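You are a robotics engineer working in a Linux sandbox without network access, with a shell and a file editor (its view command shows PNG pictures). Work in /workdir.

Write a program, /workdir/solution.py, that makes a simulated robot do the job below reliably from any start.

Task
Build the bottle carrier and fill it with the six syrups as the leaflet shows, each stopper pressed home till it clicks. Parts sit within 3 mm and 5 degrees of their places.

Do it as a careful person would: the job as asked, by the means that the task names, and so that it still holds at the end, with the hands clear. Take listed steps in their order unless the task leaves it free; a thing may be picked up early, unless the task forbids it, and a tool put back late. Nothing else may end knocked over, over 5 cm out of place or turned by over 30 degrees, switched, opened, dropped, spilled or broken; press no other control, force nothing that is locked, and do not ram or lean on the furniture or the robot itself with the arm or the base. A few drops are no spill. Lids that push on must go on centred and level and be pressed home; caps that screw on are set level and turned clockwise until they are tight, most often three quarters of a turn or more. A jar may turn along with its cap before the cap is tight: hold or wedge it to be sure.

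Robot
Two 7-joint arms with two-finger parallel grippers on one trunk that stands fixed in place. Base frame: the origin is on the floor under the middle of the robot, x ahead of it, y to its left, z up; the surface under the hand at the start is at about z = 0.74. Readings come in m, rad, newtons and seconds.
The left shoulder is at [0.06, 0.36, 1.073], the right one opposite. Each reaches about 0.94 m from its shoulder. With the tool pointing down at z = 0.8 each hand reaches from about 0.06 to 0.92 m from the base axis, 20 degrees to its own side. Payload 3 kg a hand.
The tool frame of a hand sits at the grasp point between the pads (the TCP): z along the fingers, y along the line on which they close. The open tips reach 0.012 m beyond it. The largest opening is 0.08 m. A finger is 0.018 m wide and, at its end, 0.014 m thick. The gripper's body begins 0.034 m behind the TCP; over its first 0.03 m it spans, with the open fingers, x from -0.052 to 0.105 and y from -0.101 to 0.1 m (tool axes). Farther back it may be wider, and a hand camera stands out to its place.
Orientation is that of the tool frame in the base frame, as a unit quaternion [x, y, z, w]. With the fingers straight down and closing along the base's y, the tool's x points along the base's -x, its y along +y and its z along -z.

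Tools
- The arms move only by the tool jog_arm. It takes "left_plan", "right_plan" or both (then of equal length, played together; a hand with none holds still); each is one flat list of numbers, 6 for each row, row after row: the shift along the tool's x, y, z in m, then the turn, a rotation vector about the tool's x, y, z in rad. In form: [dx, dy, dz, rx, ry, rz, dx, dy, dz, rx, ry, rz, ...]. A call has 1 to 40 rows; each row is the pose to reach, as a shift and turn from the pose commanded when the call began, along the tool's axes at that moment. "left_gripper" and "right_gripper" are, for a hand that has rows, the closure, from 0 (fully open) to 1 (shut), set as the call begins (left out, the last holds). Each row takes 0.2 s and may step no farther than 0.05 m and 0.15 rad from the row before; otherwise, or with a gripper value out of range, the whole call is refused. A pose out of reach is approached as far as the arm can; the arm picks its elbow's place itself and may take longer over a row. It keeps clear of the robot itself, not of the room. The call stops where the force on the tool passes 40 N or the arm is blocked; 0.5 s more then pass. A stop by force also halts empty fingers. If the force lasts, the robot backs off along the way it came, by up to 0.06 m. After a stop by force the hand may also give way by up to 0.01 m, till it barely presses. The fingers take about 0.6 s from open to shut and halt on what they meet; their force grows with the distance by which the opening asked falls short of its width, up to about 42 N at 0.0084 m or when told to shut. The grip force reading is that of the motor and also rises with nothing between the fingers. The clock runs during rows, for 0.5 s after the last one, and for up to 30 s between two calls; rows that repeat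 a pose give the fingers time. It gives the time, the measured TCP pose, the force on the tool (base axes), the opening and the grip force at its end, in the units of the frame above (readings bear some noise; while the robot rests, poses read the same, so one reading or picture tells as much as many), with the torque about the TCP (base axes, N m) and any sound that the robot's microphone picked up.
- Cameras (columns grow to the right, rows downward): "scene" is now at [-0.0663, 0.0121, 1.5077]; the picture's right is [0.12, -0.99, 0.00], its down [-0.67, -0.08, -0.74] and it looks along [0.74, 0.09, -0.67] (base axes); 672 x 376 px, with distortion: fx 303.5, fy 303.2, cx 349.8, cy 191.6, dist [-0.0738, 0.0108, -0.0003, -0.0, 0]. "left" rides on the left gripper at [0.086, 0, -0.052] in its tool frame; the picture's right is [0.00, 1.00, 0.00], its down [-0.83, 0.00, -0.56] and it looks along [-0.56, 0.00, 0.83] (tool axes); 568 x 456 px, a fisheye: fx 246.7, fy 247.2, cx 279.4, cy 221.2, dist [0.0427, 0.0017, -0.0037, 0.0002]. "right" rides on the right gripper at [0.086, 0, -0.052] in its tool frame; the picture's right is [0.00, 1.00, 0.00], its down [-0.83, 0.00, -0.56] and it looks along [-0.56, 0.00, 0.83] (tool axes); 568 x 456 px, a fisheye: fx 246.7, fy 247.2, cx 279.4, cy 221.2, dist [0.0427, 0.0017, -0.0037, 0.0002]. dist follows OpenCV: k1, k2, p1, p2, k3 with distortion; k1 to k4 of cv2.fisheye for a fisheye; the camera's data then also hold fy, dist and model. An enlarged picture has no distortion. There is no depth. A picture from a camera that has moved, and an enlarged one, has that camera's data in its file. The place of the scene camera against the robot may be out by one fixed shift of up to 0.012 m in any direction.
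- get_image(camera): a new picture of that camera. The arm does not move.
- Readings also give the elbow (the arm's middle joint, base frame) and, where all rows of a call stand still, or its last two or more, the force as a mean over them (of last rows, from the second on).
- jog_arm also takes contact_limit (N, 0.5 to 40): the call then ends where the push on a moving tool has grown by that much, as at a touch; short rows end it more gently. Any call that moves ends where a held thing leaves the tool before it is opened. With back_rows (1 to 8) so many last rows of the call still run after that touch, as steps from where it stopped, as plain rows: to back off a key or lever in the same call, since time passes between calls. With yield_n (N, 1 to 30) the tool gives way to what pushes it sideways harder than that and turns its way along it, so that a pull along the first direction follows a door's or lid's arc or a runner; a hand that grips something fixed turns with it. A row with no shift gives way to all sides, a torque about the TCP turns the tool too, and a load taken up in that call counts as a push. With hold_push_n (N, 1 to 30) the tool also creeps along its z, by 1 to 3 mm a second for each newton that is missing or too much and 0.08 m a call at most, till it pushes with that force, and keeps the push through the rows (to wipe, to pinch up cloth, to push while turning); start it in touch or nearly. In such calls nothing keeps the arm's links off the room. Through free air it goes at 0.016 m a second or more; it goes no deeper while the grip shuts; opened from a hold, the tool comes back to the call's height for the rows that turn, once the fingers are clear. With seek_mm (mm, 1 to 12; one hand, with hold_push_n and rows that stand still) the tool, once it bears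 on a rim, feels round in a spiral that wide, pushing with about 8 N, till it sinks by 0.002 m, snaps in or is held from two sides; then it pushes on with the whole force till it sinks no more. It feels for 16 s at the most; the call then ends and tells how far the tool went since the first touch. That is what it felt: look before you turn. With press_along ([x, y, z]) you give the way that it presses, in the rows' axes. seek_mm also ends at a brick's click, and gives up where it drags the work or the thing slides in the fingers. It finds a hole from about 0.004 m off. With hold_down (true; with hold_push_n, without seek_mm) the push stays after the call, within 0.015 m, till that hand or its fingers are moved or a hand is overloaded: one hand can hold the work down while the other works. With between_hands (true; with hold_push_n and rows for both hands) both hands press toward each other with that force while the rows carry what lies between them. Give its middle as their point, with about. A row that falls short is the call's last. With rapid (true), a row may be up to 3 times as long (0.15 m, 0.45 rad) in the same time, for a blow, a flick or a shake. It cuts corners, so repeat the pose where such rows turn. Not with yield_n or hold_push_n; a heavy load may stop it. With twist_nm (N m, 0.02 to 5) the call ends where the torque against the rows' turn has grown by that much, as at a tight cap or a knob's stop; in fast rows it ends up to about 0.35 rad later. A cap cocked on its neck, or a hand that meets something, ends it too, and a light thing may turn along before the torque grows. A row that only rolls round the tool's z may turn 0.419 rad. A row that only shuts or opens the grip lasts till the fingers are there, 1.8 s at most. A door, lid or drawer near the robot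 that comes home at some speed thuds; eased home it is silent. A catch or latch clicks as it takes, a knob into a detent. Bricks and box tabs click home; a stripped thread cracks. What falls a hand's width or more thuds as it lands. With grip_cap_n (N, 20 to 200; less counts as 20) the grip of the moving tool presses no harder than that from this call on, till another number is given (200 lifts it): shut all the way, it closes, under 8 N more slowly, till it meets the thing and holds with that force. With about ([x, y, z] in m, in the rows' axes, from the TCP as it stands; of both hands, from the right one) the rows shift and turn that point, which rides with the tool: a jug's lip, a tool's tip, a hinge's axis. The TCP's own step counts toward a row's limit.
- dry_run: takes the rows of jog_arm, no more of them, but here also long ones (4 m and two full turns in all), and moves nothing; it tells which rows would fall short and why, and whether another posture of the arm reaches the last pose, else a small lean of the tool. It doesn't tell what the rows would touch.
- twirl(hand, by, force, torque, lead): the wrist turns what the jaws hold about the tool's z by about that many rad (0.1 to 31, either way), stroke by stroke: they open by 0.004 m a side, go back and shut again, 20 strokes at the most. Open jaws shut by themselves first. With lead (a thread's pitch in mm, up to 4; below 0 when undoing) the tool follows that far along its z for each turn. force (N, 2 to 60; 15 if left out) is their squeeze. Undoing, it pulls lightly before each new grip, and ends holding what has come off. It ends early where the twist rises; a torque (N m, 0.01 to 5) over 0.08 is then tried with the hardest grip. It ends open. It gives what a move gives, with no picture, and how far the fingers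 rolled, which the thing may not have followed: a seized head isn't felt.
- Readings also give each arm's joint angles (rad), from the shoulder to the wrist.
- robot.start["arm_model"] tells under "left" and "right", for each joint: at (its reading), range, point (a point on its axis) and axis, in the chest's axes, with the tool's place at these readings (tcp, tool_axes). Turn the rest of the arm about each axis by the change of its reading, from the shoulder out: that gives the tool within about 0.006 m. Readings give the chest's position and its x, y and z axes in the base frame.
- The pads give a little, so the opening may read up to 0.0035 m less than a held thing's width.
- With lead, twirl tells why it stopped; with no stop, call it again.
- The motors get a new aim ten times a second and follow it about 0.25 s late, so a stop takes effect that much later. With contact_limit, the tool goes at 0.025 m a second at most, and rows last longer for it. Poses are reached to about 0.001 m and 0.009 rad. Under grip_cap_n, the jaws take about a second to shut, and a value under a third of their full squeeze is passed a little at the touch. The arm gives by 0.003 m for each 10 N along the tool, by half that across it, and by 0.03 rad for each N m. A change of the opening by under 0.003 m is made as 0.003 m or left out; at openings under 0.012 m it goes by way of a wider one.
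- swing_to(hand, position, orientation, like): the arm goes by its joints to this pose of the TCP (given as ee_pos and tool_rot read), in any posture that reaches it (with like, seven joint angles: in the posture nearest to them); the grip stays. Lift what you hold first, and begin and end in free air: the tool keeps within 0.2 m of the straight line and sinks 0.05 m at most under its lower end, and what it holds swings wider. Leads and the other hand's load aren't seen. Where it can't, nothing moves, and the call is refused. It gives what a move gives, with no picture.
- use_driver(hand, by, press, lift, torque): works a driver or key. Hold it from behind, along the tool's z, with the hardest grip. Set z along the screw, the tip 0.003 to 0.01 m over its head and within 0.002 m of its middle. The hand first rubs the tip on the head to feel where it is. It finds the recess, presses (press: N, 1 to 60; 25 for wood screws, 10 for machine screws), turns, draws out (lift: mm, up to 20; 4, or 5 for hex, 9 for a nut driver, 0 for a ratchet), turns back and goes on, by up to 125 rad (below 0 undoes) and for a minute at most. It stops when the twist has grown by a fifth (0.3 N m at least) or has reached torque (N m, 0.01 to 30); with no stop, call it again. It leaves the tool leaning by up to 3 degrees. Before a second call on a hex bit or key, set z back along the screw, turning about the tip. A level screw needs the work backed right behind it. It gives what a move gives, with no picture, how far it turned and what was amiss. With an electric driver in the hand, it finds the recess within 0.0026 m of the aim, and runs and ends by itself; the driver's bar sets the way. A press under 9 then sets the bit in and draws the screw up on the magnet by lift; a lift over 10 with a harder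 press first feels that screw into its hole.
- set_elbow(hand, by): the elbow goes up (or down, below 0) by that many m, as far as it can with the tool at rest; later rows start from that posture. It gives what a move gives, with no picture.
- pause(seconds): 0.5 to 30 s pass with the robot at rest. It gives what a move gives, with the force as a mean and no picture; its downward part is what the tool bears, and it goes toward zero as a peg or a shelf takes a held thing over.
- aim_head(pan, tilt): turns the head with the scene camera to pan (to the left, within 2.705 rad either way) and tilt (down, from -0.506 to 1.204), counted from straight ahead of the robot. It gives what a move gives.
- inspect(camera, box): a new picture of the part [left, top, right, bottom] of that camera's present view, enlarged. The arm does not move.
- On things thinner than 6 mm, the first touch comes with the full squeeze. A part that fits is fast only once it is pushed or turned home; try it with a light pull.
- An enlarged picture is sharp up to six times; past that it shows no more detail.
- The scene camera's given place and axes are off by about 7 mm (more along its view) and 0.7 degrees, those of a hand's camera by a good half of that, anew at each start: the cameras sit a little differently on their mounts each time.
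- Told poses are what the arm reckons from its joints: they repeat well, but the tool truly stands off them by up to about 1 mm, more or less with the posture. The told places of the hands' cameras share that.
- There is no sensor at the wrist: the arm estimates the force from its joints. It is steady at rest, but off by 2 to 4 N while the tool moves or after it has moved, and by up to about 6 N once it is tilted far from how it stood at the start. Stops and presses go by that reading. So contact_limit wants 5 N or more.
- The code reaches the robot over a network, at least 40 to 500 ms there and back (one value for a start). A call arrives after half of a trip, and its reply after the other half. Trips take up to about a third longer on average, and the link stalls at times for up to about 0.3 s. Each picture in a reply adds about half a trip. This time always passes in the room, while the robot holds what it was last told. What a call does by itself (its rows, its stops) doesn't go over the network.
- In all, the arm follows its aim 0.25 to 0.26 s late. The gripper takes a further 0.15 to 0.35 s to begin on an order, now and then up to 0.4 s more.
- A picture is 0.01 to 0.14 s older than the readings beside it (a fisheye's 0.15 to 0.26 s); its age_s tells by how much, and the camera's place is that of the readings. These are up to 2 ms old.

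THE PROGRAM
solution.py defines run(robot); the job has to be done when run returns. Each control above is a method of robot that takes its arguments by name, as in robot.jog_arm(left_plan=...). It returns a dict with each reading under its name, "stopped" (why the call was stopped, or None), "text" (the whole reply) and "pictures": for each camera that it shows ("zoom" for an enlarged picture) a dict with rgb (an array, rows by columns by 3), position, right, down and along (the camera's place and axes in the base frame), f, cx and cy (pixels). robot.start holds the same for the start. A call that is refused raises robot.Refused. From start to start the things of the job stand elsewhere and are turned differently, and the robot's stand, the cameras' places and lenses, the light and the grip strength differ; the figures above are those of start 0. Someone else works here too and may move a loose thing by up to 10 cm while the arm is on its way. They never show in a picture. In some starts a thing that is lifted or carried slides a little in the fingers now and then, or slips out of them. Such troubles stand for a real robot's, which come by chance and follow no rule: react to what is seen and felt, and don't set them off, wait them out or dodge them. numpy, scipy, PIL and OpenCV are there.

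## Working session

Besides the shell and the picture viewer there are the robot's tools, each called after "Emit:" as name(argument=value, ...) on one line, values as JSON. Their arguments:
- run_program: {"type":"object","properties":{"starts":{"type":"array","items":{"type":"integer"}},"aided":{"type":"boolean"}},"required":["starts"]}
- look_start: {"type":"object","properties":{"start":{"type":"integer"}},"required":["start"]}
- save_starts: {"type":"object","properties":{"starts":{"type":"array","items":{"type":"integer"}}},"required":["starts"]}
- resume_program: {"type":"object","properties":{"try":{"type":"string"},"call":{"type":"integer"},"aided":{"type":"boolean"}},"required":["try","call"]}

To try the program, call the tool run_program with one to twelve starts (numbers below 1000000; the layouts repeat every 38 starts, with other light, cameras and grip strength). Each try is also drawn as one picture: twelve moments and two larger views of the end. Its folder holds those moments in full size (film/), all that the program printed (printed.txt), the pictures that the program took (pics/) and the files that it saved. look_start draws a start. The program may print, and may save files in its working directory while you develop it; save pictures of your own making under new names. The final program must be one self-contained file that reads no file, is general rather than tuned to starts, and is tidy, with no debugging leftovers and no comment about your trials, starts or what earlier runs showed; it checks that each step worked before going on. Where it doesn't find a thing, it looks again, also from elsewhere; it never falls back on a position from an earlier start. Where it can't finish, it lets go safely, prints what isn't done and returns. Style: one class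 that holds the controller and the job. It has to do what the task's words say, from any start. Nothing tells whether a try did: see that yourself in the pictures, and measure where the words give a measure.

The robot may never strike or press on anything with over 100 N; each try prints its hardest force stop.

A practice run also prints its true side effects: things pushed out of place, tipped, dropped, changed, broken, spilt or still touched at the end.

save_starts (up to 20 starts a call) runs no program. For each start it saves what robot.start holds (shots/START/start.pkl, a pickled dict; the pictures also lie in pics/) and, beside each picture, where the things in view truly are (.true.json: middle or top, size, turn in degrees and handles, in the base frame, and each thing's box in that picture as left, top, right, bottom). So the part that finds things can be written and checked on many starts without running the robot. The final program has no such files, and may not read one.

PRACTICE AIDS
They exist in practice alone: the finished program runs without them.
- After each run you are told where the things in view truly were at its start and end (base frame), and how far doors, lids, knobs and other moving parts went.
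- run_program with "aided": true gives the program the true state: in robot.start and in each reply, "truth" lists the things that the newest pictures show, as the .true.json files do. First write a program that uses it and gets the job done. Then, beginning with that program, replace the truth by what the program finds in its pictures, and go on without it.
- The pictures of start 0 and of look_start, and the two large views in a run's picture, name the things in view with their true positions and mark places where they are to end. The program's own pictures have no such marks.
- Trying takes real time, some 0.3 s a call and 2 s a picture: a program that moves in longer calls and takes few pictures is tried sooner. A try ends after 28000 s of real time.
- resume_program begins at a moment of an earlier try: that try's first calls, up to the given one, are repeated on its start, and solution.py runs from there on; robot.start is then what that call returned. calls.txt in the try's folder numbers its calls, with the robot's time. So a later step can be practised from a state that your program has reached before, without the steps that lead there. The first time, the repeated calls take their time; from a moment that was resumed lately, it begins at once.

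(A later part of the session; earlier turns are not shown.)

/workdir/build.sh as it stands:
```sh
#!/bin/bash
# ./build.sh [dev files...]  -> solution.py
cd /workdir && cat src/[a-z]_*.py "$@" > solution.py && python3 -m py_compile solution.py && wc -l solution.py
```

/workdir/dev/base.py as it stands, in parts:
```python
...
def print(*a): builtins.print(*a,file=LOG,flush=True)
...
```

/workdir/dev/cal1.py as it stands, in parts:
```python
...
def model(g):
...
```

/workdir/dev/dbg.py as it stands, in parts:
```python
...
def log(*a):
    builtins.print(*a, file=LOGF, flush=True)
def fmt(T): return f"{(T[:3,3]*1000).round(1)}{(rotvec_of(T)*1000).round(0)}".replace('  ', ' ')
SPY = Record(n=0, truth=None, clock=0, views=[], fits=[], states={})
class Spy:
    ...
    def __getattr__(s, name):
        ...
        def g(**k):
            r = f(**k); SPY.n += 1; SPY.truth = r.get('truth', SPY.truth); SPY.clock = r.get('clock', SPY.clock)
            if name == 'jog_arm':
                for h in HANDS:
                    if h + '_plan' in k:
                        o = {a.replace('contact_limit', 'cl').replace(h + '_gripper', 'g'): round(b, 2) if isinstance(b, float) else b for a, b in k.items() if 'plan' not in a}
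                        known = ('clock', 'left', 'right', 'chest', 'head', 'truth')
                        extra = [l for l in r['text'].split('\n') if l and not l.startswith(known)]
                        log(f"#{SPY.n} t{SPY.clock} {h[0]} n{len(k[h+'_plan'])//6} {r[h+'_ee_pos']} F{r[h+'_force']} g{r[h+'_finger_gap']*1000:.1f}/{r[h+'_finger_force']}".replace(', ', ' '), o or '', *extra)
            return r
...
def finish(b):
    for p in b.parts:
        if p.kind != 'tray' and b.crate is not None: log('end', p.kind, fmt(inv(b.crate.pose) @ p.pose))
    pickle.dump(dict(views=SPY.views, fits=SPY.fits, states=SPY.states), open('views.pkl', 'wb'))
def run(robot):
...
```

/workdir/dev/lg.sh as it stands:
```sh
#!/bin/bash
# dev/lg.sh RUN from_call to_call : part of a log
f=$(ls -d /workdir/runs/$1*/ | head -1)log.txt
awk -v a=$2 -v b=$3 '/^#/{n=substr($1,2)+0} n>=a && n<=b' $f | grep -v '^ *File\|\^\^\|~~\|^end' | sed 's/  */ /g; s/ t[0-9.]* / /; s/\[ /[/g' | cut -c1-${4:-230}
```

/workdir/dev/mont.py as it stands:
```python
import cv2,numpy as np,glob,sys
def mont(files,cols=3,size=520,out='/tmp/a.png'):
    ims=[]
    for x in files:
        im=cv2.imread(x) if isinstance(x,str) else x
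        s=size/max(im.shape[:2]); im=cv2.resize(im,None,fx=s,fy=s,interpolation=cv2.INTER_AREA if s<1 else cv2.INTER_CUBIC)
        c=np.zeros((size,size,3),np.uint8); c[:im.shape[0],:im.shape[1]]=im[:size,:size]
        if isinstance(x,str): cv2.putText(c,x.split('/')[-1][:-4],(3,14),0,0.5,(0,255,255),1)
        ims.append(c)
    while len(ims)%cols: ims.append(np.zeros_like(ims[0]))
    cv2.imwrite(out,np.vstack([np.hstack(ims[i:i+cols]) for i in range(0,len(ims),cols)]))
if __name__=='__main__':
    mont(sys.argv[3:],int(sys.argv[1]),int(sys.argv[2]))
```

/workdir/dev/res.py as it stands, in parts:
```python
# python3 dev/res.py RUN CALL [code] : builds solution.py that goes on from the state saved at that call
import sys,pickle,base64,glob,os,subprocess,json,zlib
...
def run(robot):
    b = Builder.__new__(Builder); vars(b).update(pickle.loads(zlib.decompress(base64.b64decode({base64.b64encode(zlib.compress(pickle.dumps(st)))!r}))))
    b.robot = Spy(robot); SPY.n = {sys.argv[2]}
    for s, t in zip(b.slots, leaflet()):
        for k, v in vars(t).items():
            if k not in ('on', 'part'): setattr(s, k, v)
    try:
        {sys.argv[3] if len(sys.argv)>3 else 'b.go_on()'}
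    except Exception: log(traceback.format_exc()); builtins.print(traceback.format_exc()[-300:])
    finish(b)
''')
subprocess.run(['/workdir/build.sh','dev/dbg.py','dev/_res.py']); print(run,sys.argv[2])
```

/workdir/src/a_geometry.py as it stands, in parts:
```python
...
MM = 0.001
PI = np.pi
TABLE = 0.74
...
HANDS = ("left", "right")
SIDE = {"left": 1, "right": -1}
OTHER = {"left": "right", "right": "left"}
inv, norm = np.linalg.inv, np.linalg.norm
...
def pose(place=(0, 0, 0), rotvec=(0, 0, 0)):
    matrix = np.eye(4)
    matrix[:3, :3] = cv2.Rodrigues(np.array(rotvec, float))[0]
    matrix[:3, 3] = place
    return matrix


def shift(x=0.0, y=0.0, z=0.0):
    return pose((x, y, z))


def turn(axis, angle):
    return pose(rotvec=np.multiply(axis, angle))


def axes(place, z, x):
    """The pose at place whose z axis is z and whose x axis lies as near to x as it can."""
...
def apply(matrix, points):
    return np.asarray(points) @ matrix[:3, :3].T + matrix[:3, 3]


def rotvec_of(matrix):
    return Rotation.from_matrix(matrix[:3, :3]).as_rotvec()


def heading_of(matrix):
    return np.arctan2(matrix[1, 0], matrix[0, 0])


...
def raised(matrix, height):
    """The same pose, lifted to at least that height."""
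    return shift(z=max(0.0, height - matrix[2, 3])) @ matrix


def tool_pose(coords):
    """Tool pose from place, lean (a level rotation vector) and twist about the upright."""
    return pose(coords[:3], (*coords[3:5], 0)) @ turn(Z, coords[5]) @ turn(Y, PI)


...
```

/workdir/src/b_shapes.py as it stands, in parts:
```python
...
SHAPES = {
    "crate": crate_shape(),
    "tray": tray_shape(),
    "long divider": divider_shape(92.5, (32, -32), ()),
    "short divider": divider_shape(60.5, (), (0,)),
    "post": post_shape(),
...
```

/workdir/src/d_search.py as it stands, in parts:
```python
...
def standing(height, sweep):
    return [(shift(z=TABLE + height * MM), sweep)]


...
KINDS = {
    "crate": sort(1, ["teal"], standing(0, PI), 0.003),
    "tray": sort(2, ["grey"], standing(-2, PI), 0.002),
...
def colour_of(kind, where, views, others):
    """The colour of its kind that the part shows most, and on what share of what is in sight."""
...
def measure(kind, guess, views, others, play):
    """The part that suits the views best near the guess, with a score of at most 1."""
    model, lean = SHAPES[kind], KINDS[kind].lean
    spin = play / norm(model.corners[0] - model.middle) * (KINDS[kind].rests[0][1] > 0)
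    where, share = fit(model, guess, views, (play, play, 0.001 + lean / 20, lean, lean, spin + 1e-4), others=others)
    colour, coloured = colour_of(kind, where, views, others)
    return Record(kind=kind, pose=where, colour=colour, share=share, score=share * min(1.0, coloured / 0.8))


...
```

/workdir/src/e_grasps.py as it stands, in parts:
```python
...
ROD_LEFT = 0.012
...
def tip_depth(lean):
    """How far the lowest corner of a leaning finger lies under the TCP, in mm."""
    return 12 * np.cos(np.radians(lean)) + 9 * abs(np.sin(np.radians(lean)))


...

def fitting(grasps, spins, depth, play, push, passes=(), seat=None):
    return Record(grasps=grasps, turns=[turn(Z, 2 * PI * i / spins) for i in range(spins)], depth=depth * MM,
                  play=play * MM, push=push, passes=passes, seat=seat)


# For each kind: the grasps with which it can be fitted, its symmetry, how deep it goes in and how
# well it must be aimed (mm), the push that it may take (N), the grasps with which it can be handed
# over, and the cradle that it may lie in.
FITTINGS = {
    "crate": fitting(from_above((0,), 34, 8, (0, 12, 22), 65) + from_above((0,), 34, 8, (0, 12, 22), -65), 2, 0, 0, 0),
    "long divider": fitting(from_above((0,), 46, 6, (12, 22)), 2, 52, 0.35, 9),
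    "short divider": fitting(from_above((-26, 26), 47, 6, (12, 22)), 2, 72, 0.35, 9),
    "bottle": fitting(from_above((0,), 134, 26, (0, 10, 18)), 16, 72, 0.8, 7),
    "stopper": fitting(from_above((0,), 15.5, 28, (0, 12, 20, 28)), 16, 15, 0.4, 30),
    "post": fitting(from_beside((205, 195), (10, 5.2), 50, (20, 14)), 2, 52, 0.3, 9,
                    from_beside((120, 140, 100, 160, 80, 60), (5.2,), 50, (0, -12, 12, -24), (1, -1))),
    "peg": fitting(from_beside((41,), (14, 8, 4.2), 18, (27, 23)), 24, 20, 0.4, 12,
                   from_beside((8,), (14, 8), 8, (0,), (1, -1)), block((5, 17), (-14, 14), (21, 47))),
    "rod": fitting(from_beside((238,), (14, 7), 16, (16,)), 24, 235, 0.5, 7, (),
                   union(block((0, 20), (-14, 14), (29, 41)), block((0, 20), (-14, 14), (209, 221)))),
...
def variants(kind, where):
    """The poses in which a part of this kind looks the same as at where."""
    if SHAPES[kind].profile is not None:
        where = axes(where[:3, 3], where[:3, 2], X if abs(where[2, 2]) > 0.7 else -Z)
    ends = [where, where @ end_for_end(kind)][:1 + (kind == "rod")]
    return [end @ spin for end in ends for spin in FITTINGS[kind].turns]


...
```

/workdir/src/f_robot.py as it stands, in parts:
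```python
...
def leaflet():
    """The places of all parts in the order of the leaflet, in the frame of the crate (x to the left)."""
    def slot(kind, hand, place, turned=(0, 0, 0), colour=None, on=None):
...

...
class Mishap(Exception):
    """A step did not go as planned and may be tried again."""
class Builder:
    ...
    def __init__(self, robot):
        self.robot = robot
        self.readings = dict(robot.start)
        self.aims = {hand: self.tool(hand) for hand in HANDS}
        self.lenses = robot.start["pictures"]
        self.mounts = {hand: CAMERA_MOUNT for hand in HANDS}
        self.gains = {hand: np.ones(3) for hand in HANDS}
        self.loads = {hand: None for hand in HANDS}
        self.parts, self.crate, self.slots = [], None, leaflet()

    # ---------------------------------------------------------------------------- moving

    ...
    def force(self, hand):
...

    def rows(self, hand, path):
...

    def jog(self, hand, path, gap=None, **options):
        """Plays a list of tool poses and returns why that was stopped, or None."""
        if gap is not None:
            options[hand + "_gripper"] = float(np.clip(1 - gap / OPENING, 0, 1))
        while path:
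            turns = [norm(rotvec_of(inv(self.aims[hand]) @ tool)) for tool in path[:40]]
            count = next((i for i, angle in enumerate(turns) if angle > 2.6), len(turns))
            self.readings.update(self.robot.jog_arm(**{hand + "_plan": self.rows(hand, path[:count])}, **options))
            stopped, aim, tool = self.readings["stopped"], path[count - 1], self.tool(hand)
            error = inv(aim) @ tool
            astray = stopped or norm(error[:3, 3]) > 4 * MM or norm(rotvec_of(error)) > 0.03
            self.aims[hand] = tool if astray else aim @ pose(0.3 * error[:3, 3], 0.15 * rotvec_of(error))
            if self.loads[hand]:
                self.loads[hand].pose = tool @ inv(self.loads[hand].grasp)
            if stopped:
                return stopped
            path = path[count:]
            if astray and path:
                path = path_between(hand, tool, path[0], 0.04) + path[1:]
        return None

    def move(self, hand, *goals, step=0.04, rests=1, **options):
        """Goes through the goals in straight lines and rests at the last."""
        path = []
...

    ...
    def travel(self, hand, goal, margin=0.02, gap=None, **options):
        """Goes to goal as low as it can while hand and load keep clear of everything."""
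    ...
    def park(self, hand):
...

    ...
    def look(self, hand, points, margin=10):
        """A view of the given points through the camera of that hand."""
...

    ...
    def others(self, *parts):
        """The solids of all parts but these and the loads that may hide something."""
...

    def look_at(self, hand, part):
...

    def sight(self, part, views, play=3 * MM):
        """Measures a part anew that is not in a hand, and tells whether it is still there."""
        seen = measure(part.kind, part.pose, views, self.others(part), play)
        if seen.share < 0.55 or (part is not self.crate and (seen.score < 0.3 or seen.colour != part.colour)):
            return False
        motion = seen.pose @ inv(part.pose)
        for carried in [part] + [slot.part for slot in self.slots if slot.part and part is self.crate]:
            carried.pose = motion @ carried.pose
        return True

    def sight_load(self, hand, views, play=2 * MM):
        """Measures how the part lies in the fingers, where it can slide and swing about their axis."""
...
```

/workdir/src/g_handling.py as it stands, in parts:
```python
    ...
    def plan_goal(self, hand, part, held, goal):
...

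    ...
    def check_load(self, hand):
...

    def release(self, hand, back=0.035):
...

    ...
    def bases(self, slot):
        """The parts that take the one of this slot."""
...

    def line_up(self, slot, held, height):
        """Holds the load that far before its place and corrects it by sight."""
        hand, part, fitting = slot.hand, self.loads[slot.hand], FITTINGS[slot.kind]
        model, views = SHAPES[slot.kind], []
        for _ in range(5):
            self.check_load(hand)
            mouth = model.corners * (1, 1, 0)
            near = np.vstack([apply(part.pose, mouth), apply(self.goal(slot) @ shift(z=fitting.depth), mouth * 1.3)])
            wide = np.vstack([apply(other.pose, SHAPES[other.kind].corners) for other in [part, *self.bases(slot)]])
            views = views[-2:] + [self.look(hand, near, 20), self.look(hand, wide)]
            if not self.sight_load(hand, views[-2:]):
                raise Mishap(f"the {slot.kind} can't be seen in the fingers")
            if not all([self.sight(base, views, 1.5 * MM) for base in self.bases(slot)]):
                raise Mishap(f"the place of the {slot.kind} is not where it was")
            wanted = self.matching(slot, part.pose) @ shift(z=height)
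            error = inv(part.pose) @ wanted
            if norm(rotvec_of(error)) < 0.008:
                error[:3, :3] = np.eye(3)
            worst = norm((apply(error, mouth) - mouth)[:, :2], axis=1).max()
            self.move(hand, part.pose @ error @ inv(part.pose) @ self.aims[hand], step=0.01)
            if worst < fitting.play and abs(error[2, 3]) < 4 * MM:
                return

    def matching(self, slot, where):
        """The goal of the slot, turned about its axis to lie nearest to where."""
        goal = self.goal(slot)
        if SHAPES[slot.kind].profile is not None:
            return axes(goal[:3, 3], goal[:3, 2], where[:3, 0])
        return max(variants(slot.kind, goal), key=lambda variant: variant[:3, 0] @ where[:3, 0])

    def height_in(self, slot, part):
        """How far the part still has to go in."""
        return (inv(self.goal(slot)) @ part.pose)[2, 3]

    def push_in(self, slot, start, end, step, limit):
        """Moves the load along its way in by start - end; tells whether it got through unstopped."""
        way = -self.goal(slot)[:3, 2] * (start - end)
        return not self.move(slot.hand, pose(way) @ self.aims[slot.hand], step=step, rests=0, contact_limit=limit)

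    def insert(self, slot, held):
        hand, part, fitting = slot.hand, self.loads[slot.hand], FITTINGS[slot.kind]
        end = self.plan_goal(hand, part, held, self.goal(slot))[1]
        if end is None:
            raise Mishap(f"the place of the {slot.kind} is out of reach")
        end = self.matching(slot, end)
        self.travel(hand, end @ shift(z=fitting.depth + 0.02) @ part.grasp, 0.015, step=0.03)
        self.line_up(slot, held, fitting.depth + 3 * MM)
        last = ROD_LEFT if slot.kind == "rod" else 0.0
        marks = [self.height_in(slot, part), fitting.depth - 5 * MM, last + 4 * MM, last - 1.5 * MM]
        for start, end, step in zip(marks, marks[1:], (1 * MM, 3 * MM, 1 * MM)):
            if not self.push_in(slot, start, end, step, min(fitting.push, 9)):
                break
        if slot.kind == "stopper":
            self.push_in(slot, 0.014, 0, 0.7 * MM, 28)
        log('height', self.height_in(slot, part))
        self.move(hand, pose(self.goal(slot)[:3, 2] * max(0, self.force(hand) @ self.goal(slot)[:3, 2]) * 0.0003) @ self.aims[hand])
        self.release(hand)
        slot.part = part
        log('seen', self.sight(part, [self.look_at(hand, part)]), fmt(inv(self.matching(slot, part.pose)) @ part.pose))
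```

```bash
cd /workdir && python3 - <<'E'
def sub(f,a,b):
    s=open(f).read(); assert s.count(a)==1,(f,a,s.count(a)); open(f,'w').write(s.replace(a,b))
# --- fittings
sub('src/e_grasps.py','''def fitting(grasps, spins, depth, play, push, passes=(), seat=None):
    return Record(grasps=grasps, turns=[turn(Z, 2 * PI * i / spins) for i in range(spins)], depth=depth * MM,
                  play=play * MM, push=push, passes=passes, seat=seat)


# For each kind: the grasps with which it can be fitted, its symmetry, how deep it goes in and how
# well it must be aimed (mm), the push that it may take (N), the grasps with which it can be handed
# over, and the cradle that it may lie in.''','''def fitting(grasps, spins, mouths=(), push=0, passes=(), seat=None):
    return Record(grasps=grasps, turns=[turn(Z, 2 * PI * i / spins) for i in range(spins)],
                  mouths=np.multiply(mouths, MM), push=push, passes=passes, seat=seat)


# For each kind: the grasps with which it can be fitted, its symmetry, how far from home it enters
# each opening on its way (mm), the push that it may take (N), the grasps with which it can be
# handed over, and the cradle that it may lie in.''')
sub('src/e_grasps.py',', 2, 0, 0, 0),',', 2),')
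sub('src/e_grasps.py','2, 52, 0.35, 9)','2, (52,), 10)')
sub('src/e_grasps.py','2, 72, 0.35, 9)','2, (72, 52, 36), 10)')
sub('src/e_grasps.py','16, 72, 0.8, 7)','16, (72, 52), 8)')
sub('src/e_grasps.py','16, 15, 0.4, 30)','16, (15,), 28)')
sub('src/e_grasps.py','2, 52, 0.3, 9,','2, (52,), 10,')
sub('src/e_grasps.py','24, 20, 0.4, 12,','24, (20, 12), 12,')
sub('src/e_grasps.py','24, 235, 0.5, 7, (),','24, (235, 27), 8, (),')
# --- robot
sub('src/f_robot.py','''            self.readings.update(self.robot.jog_arm(**{hand + "_plan": self.rows(hand, path[:count])}, **options))
            stopped, aim, tool = self.readings["stopped"], path[count - 1], self.tool(hand)
            error = inv(aim) @ tool
            astray = stopped or norm(error[:3, 3]) > 4 * MM or norm(rotvec_of(error)) > 0.03
''','''            self.readings = self.robot.jog_arm(**{hand + "_plan": self.rows(hand, path[:count])}, **options)
            stopped, aim, tool = self.readings["stopped"], path[count - 1], self.tool(hand)
            self.clicks += any(sound in str(self.readings.get("heard")) for sound in ("snap", "click"))
            error = inv(aim) @ tool
            astray = stopped or "seek_mm" in options or norm(error[:3, 3]) > 4 * MM or norm(rotvec_of(error)) > 0.03
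''')
sub('src/f_robot.py','''        self.parts, self.crate, self.slots = [], None, leaflet()
''','''        self.parts, self.crate, self.slots = [], None, leaflet()
        self.clicks = 0
''')
sub('src/f_robot.py','''        seen = measure(part.kind, part.pose, views, self.others(part), play)
''','''        guess = pose((*part.pose[:2, 3], TABLE), Z * heading_of(part.pose)) if part is self.crate else part.pose
        seen = measure(part.kind, guess, views, self.others(part), play)
''')
sub('src/d_search.py','standing(0, PI), 0.003)','standing(0, PI), 0.0015)')
sub('src/d_search.py','''    colour, coloured = colour_of(kind, where, views, others)
''','''    where = shift(z=max(0.0, TABLE - apply(where, model.points)[:, 2].min())) @ where
    colour, coloured = colour_of(kind, where, views, others)
''')
s=open('src/g_handling.py').read()
i=s.index('    def line_up(')
s=s[:i]+'''    def matching(self, slot, where):
        """The goal of the slot, turned about its axis to lie nearest to where."""
        goal = self.goal(slot)
        if SHAPES[slot.kind].profile is not None:
            return axes(goal[:3, 3], goal[:3, 2], where[:3, 0])
        return max(variants(slot.kind, goal), key=lambda variant: variant[:3, 0] @ where[:3, 0])

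    def height_in(self, slot, part):
        """How far the part still has to go in."""
        return (inv(self.goal(slot)) @ part.pose)[2, 3]

    def look_at_place(self, slot, part, mouth):
        """A close view of the opening that the part goes into, and a wide one of it with its bases."""
        end = SHAPES[slot.kind].corners * (1, 1, 0)
        near = np.vstack([apply(part.pose, end), apply(self.matching(slot, part.pose) @ shift(z=mouth), 1.3 * end)])
        wide = np.vstack([apply(other.pose, SHAPES[other.kind].corners) for other in [part, *self.bases(slot)]])
        return [self.look(slot.hand, near, 20), self.look(slot.hand, wide)]

    def line_up(self, slot, mouth):
        """Brings the load just before an opening on its way in, by sight of both."""
        hand, part, views = slot.hand, self.loads[slot.hand], []
        for play in (5 * MM, 2 * MM, 2 * MM, 2 * MM):
            self.check_load(hand)
            views = views[-2:] + self.look_at_place(slot, part, mouth)
            if not self.sight_load(hand, views[-2:], play):
                raise Mishap(f"the {slot.kind} can't be seen in the fingers")
            if not all([self.sight(base, views, 0.6 * play) for base in self.bases(slot)]):
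                raise Mishap(f"the place of the {slot.kind} is not where it was")
            wanted = self.matching(slot, part.pose) @ shift(z=mouth + 4 * MM)
            lead = part.pose[:3, 3] - self.tool(hand)[:3, 3] + self.aims[hand][:3, 3]
            if norm(wanted[:3, 3] - lead) < 2 * MM and norm(rotvec_of(inv(part.pose) @ wanted)) < 0.012:
                self.move(hand, pose(wanted[:3, 3] - lead) @ self.aims[hand], rests=0)
                return
            self.move(hand, wanted @ part.grasp, step=0.008)

    def slide(self, slot, start, end, limit):
        """Moves the hand along the way in, slowly where the part may snag; tells whether it met something."""
        heights, snags = [start], np.r_[FITTINGS[slot.kind].mouths, end + 2 * MM]
        while heights[-1] > end:
            heights.append(max(end, heights[-1] - (1 if np.abs(snags - heights[-1]).min() < 7 * MM else 4) * MM))
        back = self.goal(slot)[:3, 2]
        path = [pose(back * (height - start)) @ self.aims[slot.hand] for height in heights]
        return self.jog(slot.hand, path[1:] + path[-1:], contact_limit=limit)

    def advance(self, slot, end):
        """Takes the load in till it is that far from home, feeling for the way where it snags."""
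        hand, part, push = slot.hand, self.loads[slot.hand], FITTINGS[slot.kind].push
        for _ in range(4):
            stopped = self.slide(slot, self.height_in(slot, part), end or -2 * MM, 7)
            self.check_load(hand)
            if stopped and self.height_in(slot, part) > end + 2.5 * MM:
                self.sight_load(hand, [self.look_at(hand, part)])
            height = self.height_in(slot, part)
            if not stopped or height < end + 2.5 * MM:
                return True
            along = -self.goal(slot)[:3, 2] @ self.aims[hand][:3, :3]
            self.jog(hand, [self.aims[hand]] * 2, hold_push_n=min(push, 12), seek_mm=3, press_along=along.tolist())
            if self.height_in(slot, part) > height - 1.5 * MM:
                break
        return False

    def relieve(self, slot, unloaded):
        """Takes the push off the part, given the force that was read before it."""
        back = self.goal(slot)[:3, 2]
        push = (self.force(slot.hand) - unloaded) @ back
        if push > 5:
            self.move(slot.hand, pose(back * push * 0.3 * MM) @ self.aims[slot.hand], rests=0)

    def insert(self, slot, held):
        hand, part, fitting = slot.hand, self.loads[slot.hand], FITTINGS[slot.kind]
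        end = self.plan_goal(hand, part, held, self.goal(slot))[1]
        if end is None:
            raise Mishap(f"the place of the {slot.kind} is out of reach")
        self.travel(hand, self.matching(slot, end) @ shift(z=fitting.mouths[0] + 0.02) @ part.grasp, 0.015, step=0.03)
        unloaded, clicks = self.force(hand), self.clicks
        stages = zip(fitting.mouths, (fitting.mouths[1] + 8 * MM, ROD_LEFT) if slot.kind == "rod" else (0,))
        for mouth, end in stages:
            for _ in range(3):
                self.line_up(slot, mouth)
                if self.advance(slot, end):
                    break
                back = self.goal(slot)[:3, 2] * (mouth + 10 * MM - self.height_in(slot, part))
                self.move(hand, pose(back) @ self.aims[hand], step=0.004)
            else:
                raise Mishap(f"the {slot.kind} does not go in")
        if slot.kind == "stopper" and self.clicks == clicks:
            self.slide(slot, 0, -0.012, fitting.push - 4)
        self.relieve(slot, unloaded)
        self.release(hand)
        slot.part, slot.locked = part, slot.kind != "stopper" or self.clicks > clicks
        self.settle(slot, held)

    def press(self, slot, held, beyond):
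        """Pushes on the part's end with the shut fingers till it is that far past home, or won't go on."""
        hand, part, clicks = slot.hand, slot.part, self.clicks
        height, tool = self.height_in(slot, part), held.pose.copy()
        tool[2, 3] = SHAPES[slot.kind].corners[:, 2].max() + (tip_depth(90 - np.degrees(held.slope)) + 5) * MM
        tool = self.matching(slot, part.pose) @ shift(z=height) @ tool
        self.move(hand, tool @ shift(z=-0.03), gap=0, rests=4)
        if not self.move(hand, tool, step=0.004, contact_limit=8):
            self.slide(slot, height + 5 * MM, -beyond, FITTINGS[slot.kind].push + 4)
        self.move(hand, tool, tool @ shift(z=-0.035), step=0.012, gap=None)
        slot.locked |= self.clicks > clicks

    def settle(self, slot, held):
        """Checks by sight that a part which was let go is in its place, and pushes it home if it stands out."""
        part, beyond = slot.part, 0.0 if slot.kind == "rod" else 3 * MM if slot.locked else 0.015
        for _ in range(4):
            wide = np.vstack([apply(other.pose, SHAPES[other.kind].corners) for other in [part, *self.bases(slot)]])
            views = [self.look_at(slot.hand, part), self.look(slot.hand, wide)]
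            for base in self.bases(slot):
                self.sight(base, views, 1.5 * MM)
            seen = self.sight(part, views)
            error = inv(self.matching(slot, part.pose)) @ part.pose
            log('error', seen, fmt(error))
            if not seen or norm(apply(error, SHAPES[slot.kind].middle)[:2]) > 4 * MM or error[2, 2] < np.cos(0.08):
                break
            if slot.locked and error[2, 3] < (1.2 if slot.kind in ("peg", "rod") else 3) * MM:
                return
            self.press(slot, held, beyond)
        slot.part = None
        raise Mishap(f"the {slot.kind} is not in its place")

'''
open('src/g_handling.py','w').write(s)
sub('dev/res.py',"b.robot = Spy(robot);","b.robot = Spy(robot); vars(b).setdefault('clicks', 0);")
sub('dev/res.py',"if k not in ('on', 'part')","if k not in ('on', 'part', 'locked')")
sub('dev/dbg.py',"round(b, 2) if isinstance(b, float) else b for a, b in k.items() if 'plan' not in a}","round(b, 2) if isinstance(b, float) else b for a, b in k.items() if 'plan' not in a and 'along' not in a}")
sub('dev/dbg.py',"extra = [l for l in","extra = [l.replace('the force on the tool changed by as much as was asked', 'TOUCH').split('; the commanded')[0] for l in")
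E
python3 dev/res.py 11; python3 dev/res.py 11 404
```

```text
{161: 5, 184: 6, 204: 7, 224: 8, 244: 9, 274: 10, 305: 11, 329: 12, 359: 13, 380: 14, 404: 15, 440: 16, 471: 17}
1353 solution.py
011_start0 404
```

```bash
cd /workdir && sed -n '1p;244p;404p' runs/011_start0/calls.txt
```

```text
1 0.1 s inspect
244 402.5 s inspect
404 622.3 s inspect
```

Emit:
resume_program(try="011_start0", call=404)

```text
start 0: the program ran to its end; ended at 804 s after 90 calls; force stops 0; side effects: none; picture: runs/012_start0/film.png
truly, at the start (base frame, m): carrier crate middle [0.8, 0.142, 0.77], turned 68.0 degrees; handle post middle [0.77, -0.184, 0.762], turned 0.0 degrees; locking peg middle [0.61, -0.169, 0.761], turned -90.0 degrees; short divider middle [0.662, -0.041, 0.78], turned 0.0 degrees; handle post middle [0.797, -0.29, 0.762], turned 167.0 degrees; locking peg middle [0.611, -0.254, 0.761], turned -90.0 degrees; short divider middle [0.818, -0.041, 0.78], turned 0.0 degrees; long divider middle [0.77, -0.081, 0.78], turned 0.0 degrees; handle rod middle [0.77, -0.122, 0.764], turned 0.0 degrees; raspberry syrup bottle middle [0.62, 0.555, 0.826], turned -90.0 degrees; raspberry syrup bottle middle [0.8, 0.555, 0.826], turned -90.0 degrees; quince syrup bottle middle [0.71, 0.555, 0.826], turned -90.0 degrees; quince syrup bottle middle [0.71, 0.46, 0.826], turned -90.0 degrees; mint syrup bottle middle [0.8, 0.46, 0.826], turned -90.0 degrees; mint syrup bottle middle [0.62, 0.46, 0.826], turned -90.0 degrees; cork stopper middle [0.615, 0.385, 0.758], turned -90.0 degrees
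truly, at the end (base frame, m): carrier crate middle [0.644, 0.115, 0.77], turned 94.0 degrees; handle post middle [0.637, 0.218, 0.868], turned -85.0 degrees; locking peg middle [0.643, 0.263, 0.749], turned 92.0 degrees; short divider middle [0.642, 0.148, 0.784], turned 4.0 degrees; handle post middle [0.652, 0.012, 0.868], turned -50.0 degrees; locking peg middle [0.611, -0.254, 0.761], turned -90.0 degrees; short divider middle [0.646, 0.084, 0.784], turned 4.0 degrees; long divider middle [0.644, 0.116, 0.784], turned 94.0 degrees; handle rod middle [0.77, -0.122, 0.764], turned 0.0 degrees; raspberry syrup bottle middle [0.62, 0.555, 0.826], turned -90.0 degrees; raspberry syrup bottle middle [0.8, 0.555, 0.826], turned -90.0 degrees; quince syrup bottle middle [0.71, 0.555, 0.826], turned -88.0 degrees; quince syrup bottle middle [0.676, 0.117, 0.83], turned -131.0 degrees; mint syrup bottle middle [0.616, 0.048, 0.83], turned -155.0 degrees; mint syrup bottle middle [0.681, 0.053, 0.83], turned -131.0 degrees; cork stopper middle [0.615, 0.385, 0.758], turned -90.0 degrees
olution.py", line 1326, in g
    r = f(self, *a, **k)
  File "solution.py", line 1203, in insert
    self.settle(slot, held)
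    ~~~~~~~~~~~^^^^^^^^^^^^
  File "solution.py", line 1234, in settle
    raise Mishap(f"the {slot.kind} is not in its place")
<run_path>.Mishap: the peg is not in its place
```

```bash
cd /workdir; dev/lg.sh 012 424 600 170
```

```text
#424 l n22 [0.645 0.2556 1.0248] F[1.8 -1.4 -0.7] g49.7/41.8 
 fit3 post in hand 0.84 d[-1.1 0.1 0.3][3. 4. -0.]
 fit4 crate 0.89 d[-0.3 1. -0.5][3. -0. -1.]
#427 l n3 [0.6445 0.2542 1.0106] F[2.2 -2.1 -0.3] g49.7/42.0 
 fit5 post in hand 0.88 d[0. 0. -0.][0. -0. -1.]
 fit6 crate 0.90 d[0. -0. -0.4][3. 0. 0.]
#430 l n1 [0.6445 0.2552 1.0105] F[2.5 -2.2 -0.2] g49.7/41.8 
#431 l n29 [0.645 0.2562 0.9528] F[3.9 -2.0 1.0] g49.7/42.4 {'cl': 7}
#432 l n5 [0.645 0.2562 0.9528] F[3.6 -1.8 1.6] g59.8/0.2 {'g': 0.25}
#433 l n4 [0.6442 0.2887 0.9651] F[3.7 -1.8 0.6] g59.8/0.0 
 fit7 crate 0.95 d[0.1 0. -0.3][1. 0. 1.]
 fit8 post 0.74 d[0. -1.3 0.6][6. -0. -5.]
error True [0.3 0.5 -1.2][-0. 1. 0.]
== fetch @435 post
== pick @435 right post cost 1.12 slope 14 [-8.6 0. 205. ] [0.71 -0.27 0.77 -0.06 -0.23 -0.23] stretch 0.542
#436 l n28 [0.45 0.5001 1.1003] F[1.0 -0.8 -0.1] g59.8/0.2 
#437 r n13 [0.713 -0.2706 0.8201] F[0.7 -0.6 0.0] g70.3/0.1 {'g': 0.12}
 fit9 post 0.90 d[1.2 -0. 0.9][-6. -7. 1.]
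#439 r n1 [0.7143 -0.2707 0.8008] F[-0.1 -0.8 -0.3] g60.2/0.1 {'g': 0.25}
#440 r n9 [0.7146 -0.2711 0.771] F[1.4 -0.7 0.2] g60.2/0.0 {'cl': 8}
#441 r n5 [0.7146 -0.2711 0.7711] F[1.6 -0.7 0.2] g49.7/42.2 {'g': 1.0}
#442 r n5 [0.7147 -0.2706 0.7908] F[0.2 -0.3 0.1] g49.7/41.6 
== insert @442 post 
#443 r n40 [0.6476 0.0354 1.0244] F[-4.5 0.3 1.6] g49.7/41.5 
 fit10 post in hand 0.94 d[-0.3 0.1 0.2][-6. 2. 1.]
 fit11 crate 0.92 d[0.4 -0.5 0.3][-2. -0. 0.]
#446 r n3 [0.6476 0.0356 1.009] F[-3.8 0.7 3.0] g49.7/42.2 
 fit12 post in hand 0.93 d[-0.1 -0. 0. ][-1. 0. 1.]
 fit13 crate 0.81 d[-0. 0.4 0.3][-0. -0. 1.]
#449 r n1 [0.6476 0.0355 1.0091] F[-3.9 0.7 3.0] g49.7/41.9 
#450 r n29 [0.6476 0.0354 1.0042] F[-3.7 0.2 3.4] g49.7/42.3 {'cl': 7} stopped in row 10 (right hand): TOUCH
 fit14 post in hand 0.93 d[0.2 -0. -0.1][0. 1. -0.]
#452 r n2 [0.6471 0.0337 0.952] F[-3.5 0.6 3.2] g49.7/42.1 {'hold_push_n': 10, 'seek_mm': 3} the right tool went since the first touch: [-0.0004, -0.0019, -0.052] stopped
#453 r n2 [0.647 0.0338 0.952] F[-3.6 0.6 2.9] g49.7/42.0 {'cl': 7}
#454 r n5 [0.6472 0.0337 0.9513] F[-3.9 0.4 1.8] g59.5/0.0 {'g': 0.25}
#455 r n4 [0.648 0.0002 0.9597] F[-4.2 0.2 2.4] g59.5/0.1 
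 fit15 crate 0.91 d[-0.1 -0.6 -0.3][1. -0. 0.]
 fit16 post 0.77 d[0.4 2.1 0.2][-3. 1. 18.]
error True [0.4 -0.6 -1.2][-2. 4. 17.]
== fetch @457 peg
== pick @457 right peg cost 3.06 slope 0 [2. 0. 8.] [0.61 -0.15 0.76 -0.02 -0. 1.59] stretch 0.511
#458 r n32 [0.6176 -0.1208 0.8414] F[-0.1 -1.3 1.1] g27.6/0.1 {'g': 0.65}
#459 r n10 [0.6098 -0.1533 0.8086] F[0.6 0.9 1.1] g27.6/0.0 {'g': 0.65}
 fit17 peg 0.89 d[0.7 0.8 0.7][20. 0. -18.]
#461 r n1 [0.6094 -0.1533 0.7896] F[0.7 -0.4 0.4] g17.5/0.1 {'g': 0.77}
#462 r n9 [0.6104 -0.1529 0.7593] F[0.6 -0.1 0.4] g17.5/0.0 {'cl': 8}
#463 r n5 [0.6104 -0.1529 0.7594] F[0.6 -0.2 0.5] g6.6/41.8 {'g': 1.0}
#464 r n5 [0.6102 -0.1527 0.7792] F[0.9 -0.7 1.0] g6.6/41.5 
== hand_over @464 right 
#465 r n33 [0.6307 -0.0908 0.9744] F[-2.5 -0.2 1.3] g6.6/42.6 
#466 r n10 [0.6361 -0.074 1.0205] F[-3.5 0.9 1.5] g6.6/42.1 
 fit18 peg in hand 0.97 d[-1.3 0. -0.8][0. -47. -1.]
#468 l n29 [0.6354 -0.0079 1.0521] F[1.2 -1.8 1.1] g37.8/0.1 {'g': 0.52}
 fit19 peg in hand 0.93 d[-0.4 0.1 1. ][-0. 1. 1.]
#470 l n1 [0.6356 -0.0414 1.0517] F[1.2 -0.6 -0.9] g37.8/0.0 
#471 l n8 [0.6349 -0.0667 1.0511] F[2.1 -0.7 -1.5] g37.8/0.1 {'cl': 8}
#472 l n5 [0.6357 -0.0664 1.0513] F[3.7 -1.0 -1.3] g16.8/42.4 {'g': 1.0}
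#473 r n5 [0.6359 -0.0735 1.02] F[-3.9 1.1 1.8] g27.6/0.0 {'g': 0.65}
#474 r n4 [0.636 -0.1318 1.0342] F[-4.5 0.3 2.6] g27.6/0.1 
#475 r n27 [0.4494 -0.4993 1.1004] F[0.7 -0.7 0.8] g27.6/0.0 
== insert @475 peg 
#476 l n31 [0.6417 0.2516 1.0646] F[3.4 -0.5 0.8] g16.8/42.0 
#477 l n18 [0.6437 0.3254 0.7793] F[2.0 0.1 0.6] g16.8/41.8 
 fit20 peg in hand 0.88 d[-0.7 0. -0.3][0. -5. 0.]
 fit21 crate 0.76 d[2.4 0.1 -0. ][-0. -0. 28.]
#480 l n3 [0.6422 0.311 0.7791] F[2.8 0.3 0.3] g16.8/42.0 the left forearm leant on something, up to 8 N
 fit22 peg in hand 0.93 d[-0. -0. 0.][0. -1. 0.]
 fit23 crate 0.66 d[-0.9 -0.6 0.1][-0. 1. -7.]
#483 l n2 [0.6428 0.3111 0.7796] F[2.1 0.4 -0.4] g16.8/42.2 the left forearm leant on something, up to 13 N
 fit24 peg in hand 0.91 d[-0. 0. -0.][0. -3. 0.]
 fit25 crate 0.67 d[-0.8 -1.5 0.2][0. -0. -0.]
#486 l n2 [0.6427 0.3102 0.7796] F[2.4 0.7 -0.3] g16.8/42.3 the left forearm leant on something, up to 15 N
 fit26 peg in hand 0.89 d[0. 0. -0.][-0. 0. -0.]
 fit27 crate 0.74 d[-0.4 -0.8 0.1][-0. 0. 1.]
#489 l n1 [0.6407 0.3089 0.7795] F[2.4 0.6 -0.5] g16.8/41.6 the left forearm leant on something, up to 14 N
#490 l n29 [0.6425 0.2795 0.7794] F[2.8 1.5 0.1] g16.8/42.2 {'cl': 7} the left forearm leant on something, up to 16 N
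#491 l n5 [0.6414 0.2796 0.7792] F[2.9 1.6 -0.2] g26.6/0.0 {'g': 0.67} the left forearm leant on something, up to 11 N
#492 l n4 [0.6397 0.2941 0.8083] F[2.1 -1.5 -1.6] g26.6/0.0 the left forearm leant on something, up to 11 N
 fit28 crate 0.39 d[1.3 -2. 2.3][0. 0. -6.]
 fit29 peg 0.09 d[-2.5 0.3 -0.1][11. 1. 95.]
error False [-1. -1. -3.9][1. -3. 0.]
Traceback (most recent call last):
<run_path>.Mishap: the peg is not in its place
```

```bash
cd /workdir; wc -l runs/012_start0/calls.txt runs/011_start0/calls.txt; sed -n '160,163p;183,186p;403,406p' runs/012_start0/calls.txt | tr '\n' ';'; ls runs/012_start0/film; cat runs/012_start0/printed.txt | head -5; python3 dev/mont.py 3 520 runs/012_start0/film/0[6-9]* runs/012_start0/film/1*; python3 - <<'E'
import cv2
a=cv2.imread('/tmp/a.png'); import numpy as np
cv2.imwrite('/tmp/a.png',np.vstack([a[:300],a[520:820]]))
E
```

```text
  494 runs/012_start0/calls.txt
  489 runs/011_start0/calls.txt
  983 total
160 271.5 s jog_arm;161 271.6 s inspect;162 274.8 s jog_arm;163 274.9 s inspect;183 304.4 s jog_arm;184 304.5 s inspect;185 308.2 s jog_arm;186 308.3 s inspect;403 617.7 s jog_arm;404 617.8 s inspect;405 621.8 s jog_arm;406 624.2 s jog_arm;00_272s.png
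01_303s.png
02_337s.png
03_357s.png
04_402s.png
05_446s.png
06_496s.png
07_554s.png
08_616s.png
09_649s.png
10_727s.png
11_804s.png
olution.py", line 1326, in g
    r = f(self, *a, **k)
  File "solution.py", line 1203, in insert
    self.settle(slot, held)
    ~~~~~~~~~~~^^^^^^^^^^^^
```

View /tmp/a.png

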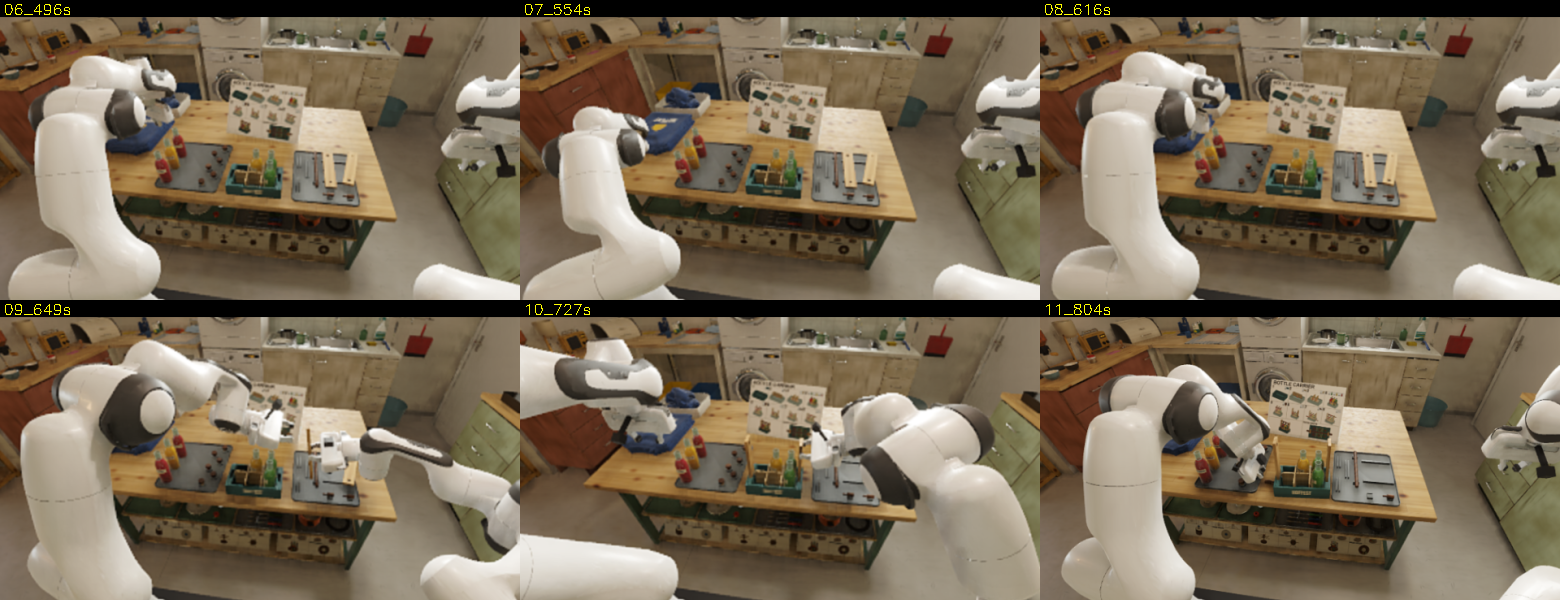

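```bash
cd /workdir && python3 - <<'E'
import cv2,pickle,numpy as np
a=cv2.imread('runs/012_start0/film/11_804s.png'); print(a.shape)
b=cv2.imread('runs/012_start0/film/10_727s.png')
c=cv2.imread('start0/pics/000_scene.png')
cv2.imwrite('/tmp/a.png',np.hstack([cv2.resize(a[40:290,120:420],None,fx=2.6,fy=2.6,interpolation=cv2.INTER_CUBIC),cv2.resize(b[40:290,300:600],None,fx=2.6,fy=2.6,interpolation=cv2.INTER_CUBIC)]))
s=pickle.load(open('shots/0/start.pkl','rb'))
for h in ('left','right'): print(h,s['arm_model'][h])
E
```

```text
(400, 640, 3)
left {'at': [-0.03334, -0.1117, 0.02566, 2.26195, 0.00314, 0.99187, -0.01047], 'range': [[-2.86234, 2.86234], [-1.72788, 1.72788], [-2.86234, 2.86234], [0.10472, 3.03687], [-2.86234, 2.86234], [-0.57596, 3.12414], [-3.64774, 2.07694]], 'point': [[0.06, 0.36, 0.0], [0.06, 0.36, 0.0], [0.0248, 0.3588, 0.314], [0.1068, 0.3594, 0.3232], [0.4732, 0.3627, 0.182], [0.4732, 0.3627, 0.182], [0.5612, 0.3636, 0.075]], 'axis': [[0.0, 0.0, -1.0], [-0.0333, 0.9994, 0.0], [0.1115, 0.0037, -0.9938], [-0.0078, 1.0, 0.0029], [-0.8368, -0.0081, 0.5475], [-0.0095, 1.0, 0.0003], [0.0004, -0.0003, 1.0]], 'slides': [False, False, False, False, False, False, False], 'tcp': [0.5611, 0.3636, -0.025], 'tool_axes': [[-1.0, 0.0009, 0.0004], [0.0009, 1.0, 0.0003], [-0.0004, 0.0003, -1.0]]}
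right {'at': [0.29356, -0.06562, 0.0836, 2.11098, 0.00541, 1.09694, 0.37333], 'range': [[-2.86234, 2.86234], [-1.72788, 1.72788], [-2.86234, 2.86234], [0.10472, 3.03687], [-2.86234, 2.86234], [-0.57596, 3.12414], [-3.64774, 2.07694]], 'point': [[0.06, -0.36, 0.0], [0.06, -0.36, 0.0], [0.0401, -0.366, 0.3153], [0.1167, -0.3357, 0.3207], [0.4695, -0.1966, 0.2186], [0.4695, -0.1966, 0.2186], [0.5514, -0.1645, 0.1115]], 'axis': [[0.0, 0.0, 1.0], [-0.2893, 0.9572, 0.0], [-0.0628, -0.019, 0.9978], [-0.3681, 0.9298, -0.0055], [0.8279, 0.3251, -0.4571], [-0.3658, 0.9307, -0.0007], [-0.0005, -0.001, -1.0]], 'slides': [False, False, False, False, False, False, False], 'tcp': [0.5513, -0.1646, 0.0115], 'tool_axes': [[-1.0, -0.0012, 0.0005], [-0.0012, 1.0, -0.001], [-0.0005, -0.001, -1.0]]}
```

View /tmp/a.png

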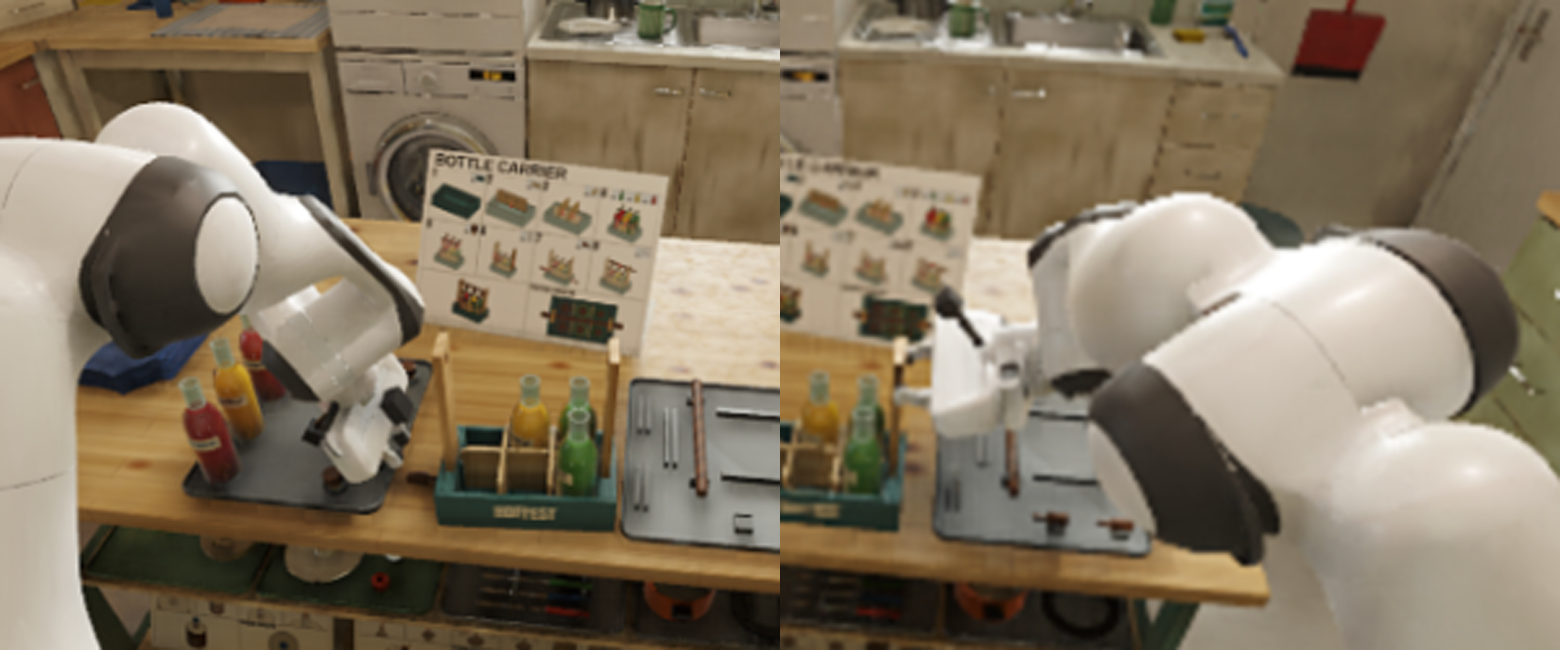

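```bash
cd /workdir && grep -c leant runs/010_start0/log.txt runs/011_start0/log.txt; python3 - <<'E'
def sub(f,a,b):
    s=open(f).read(); assert s.count(a)==1,(f,a,s.count(a)); open(f,'w').write(s.replace(a,b))
sub('dev/dbg.py',"fits=[], states={})","fits=[], states={}, reads=[])")
sub('dev/dbg.py',"            if name == 'jog_arm':\n","            if name != 'inspect': SPY.reads.append(dict({a: b for a, b in r.items() if a not in ('pictures', 'text', 'truth', 'arm_model')}, n=SPY.n, name=name, moved=[h for h in HANDS if h + '_plan' in k or k.get('hand') == h]))\n            if name == 'jog_arm':\n")
sub('dev/dbg.py',"states=SPY.states)","states=SPY.states, reads=SPY.reads)")
E
cat > dev/e2.py <<'E'
def job(b):
    def say(t, h): log('>>', t, b.readings[h+'_joint angles'], b.readings[h+'_elbow'])
    for h in HANDS:
        s = SIDE[h]; b.park(OTHER[h])
        def peg(roll, y=0.147, z=0.97, slope=27):
            return pose((0.644, y + s*0.14, z)) @ turn(Y, -roll) @ axes((0,0,0), (0, -s*np.sin(np.radians(slope)), -np.cos(np.radians(slope))), s*Y)
        def down(x, y, z=1.0, tw=0): return tool_pose((x, y, z, 0, 0, tw))
        b.move(h, raised(b.aims[h], 1.1), peg(0, z=1.1)); say('high', h)
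        b.move(h, peg(0)); say('peg', h)
        for k in range(2): b.move(h, peg(0), rests=20); say('rest', h)
        b.readings = b.robot.set_elbow(hand=h, by=-0.05); say('down', h); log(b.readings['text'][:200].split('clock')[0])
        b.move(h, peg(0), rests=20); say('rest', h)
        b.move(h, shift(y=0.03*s) @ peg(0), peg(0), step=0.002); say('slide', h)
        b.move(h, peg(0, z=1.15), peg(0)); say('updown', h)
        b.readings = b.robot.set_elbow(hand=h, by=0.2); say('up', h)
        b.move(h, peg(0, z=1.15), peg(0)); say('updown', h)
        b.move(h, peg(0.3)); say('roll', h)
        b.move(h, peg(-0.3)); say('roll-', h)
        b.park(h); say('park', h)
        b.move(h, peg(0, z=1.1), peg(0)); say('peg', h)
        b.move(h, pose((0.64, -0.07, 1.08)) @ axes((0,0,0), (0, -s, -0.2), Z)); say('face', h)
        b.move(h, peg(0, z=1.1), peg(0)); say('peg', h)
        b.move(h, peg(0, y=0.03)); say('peg2', h)
        for p in ((0.8, 0.4*s), (0.62, 0.1*s), (0.62, 0.4*s)): b.move(h, down(*p)); say('down', h)
E
./build.sh dev/dbg.py dev/e2.py
```

```text
runs/010_start0/log.txt:0
runs/011_start0/log.txt:0
1366 solution.py
```

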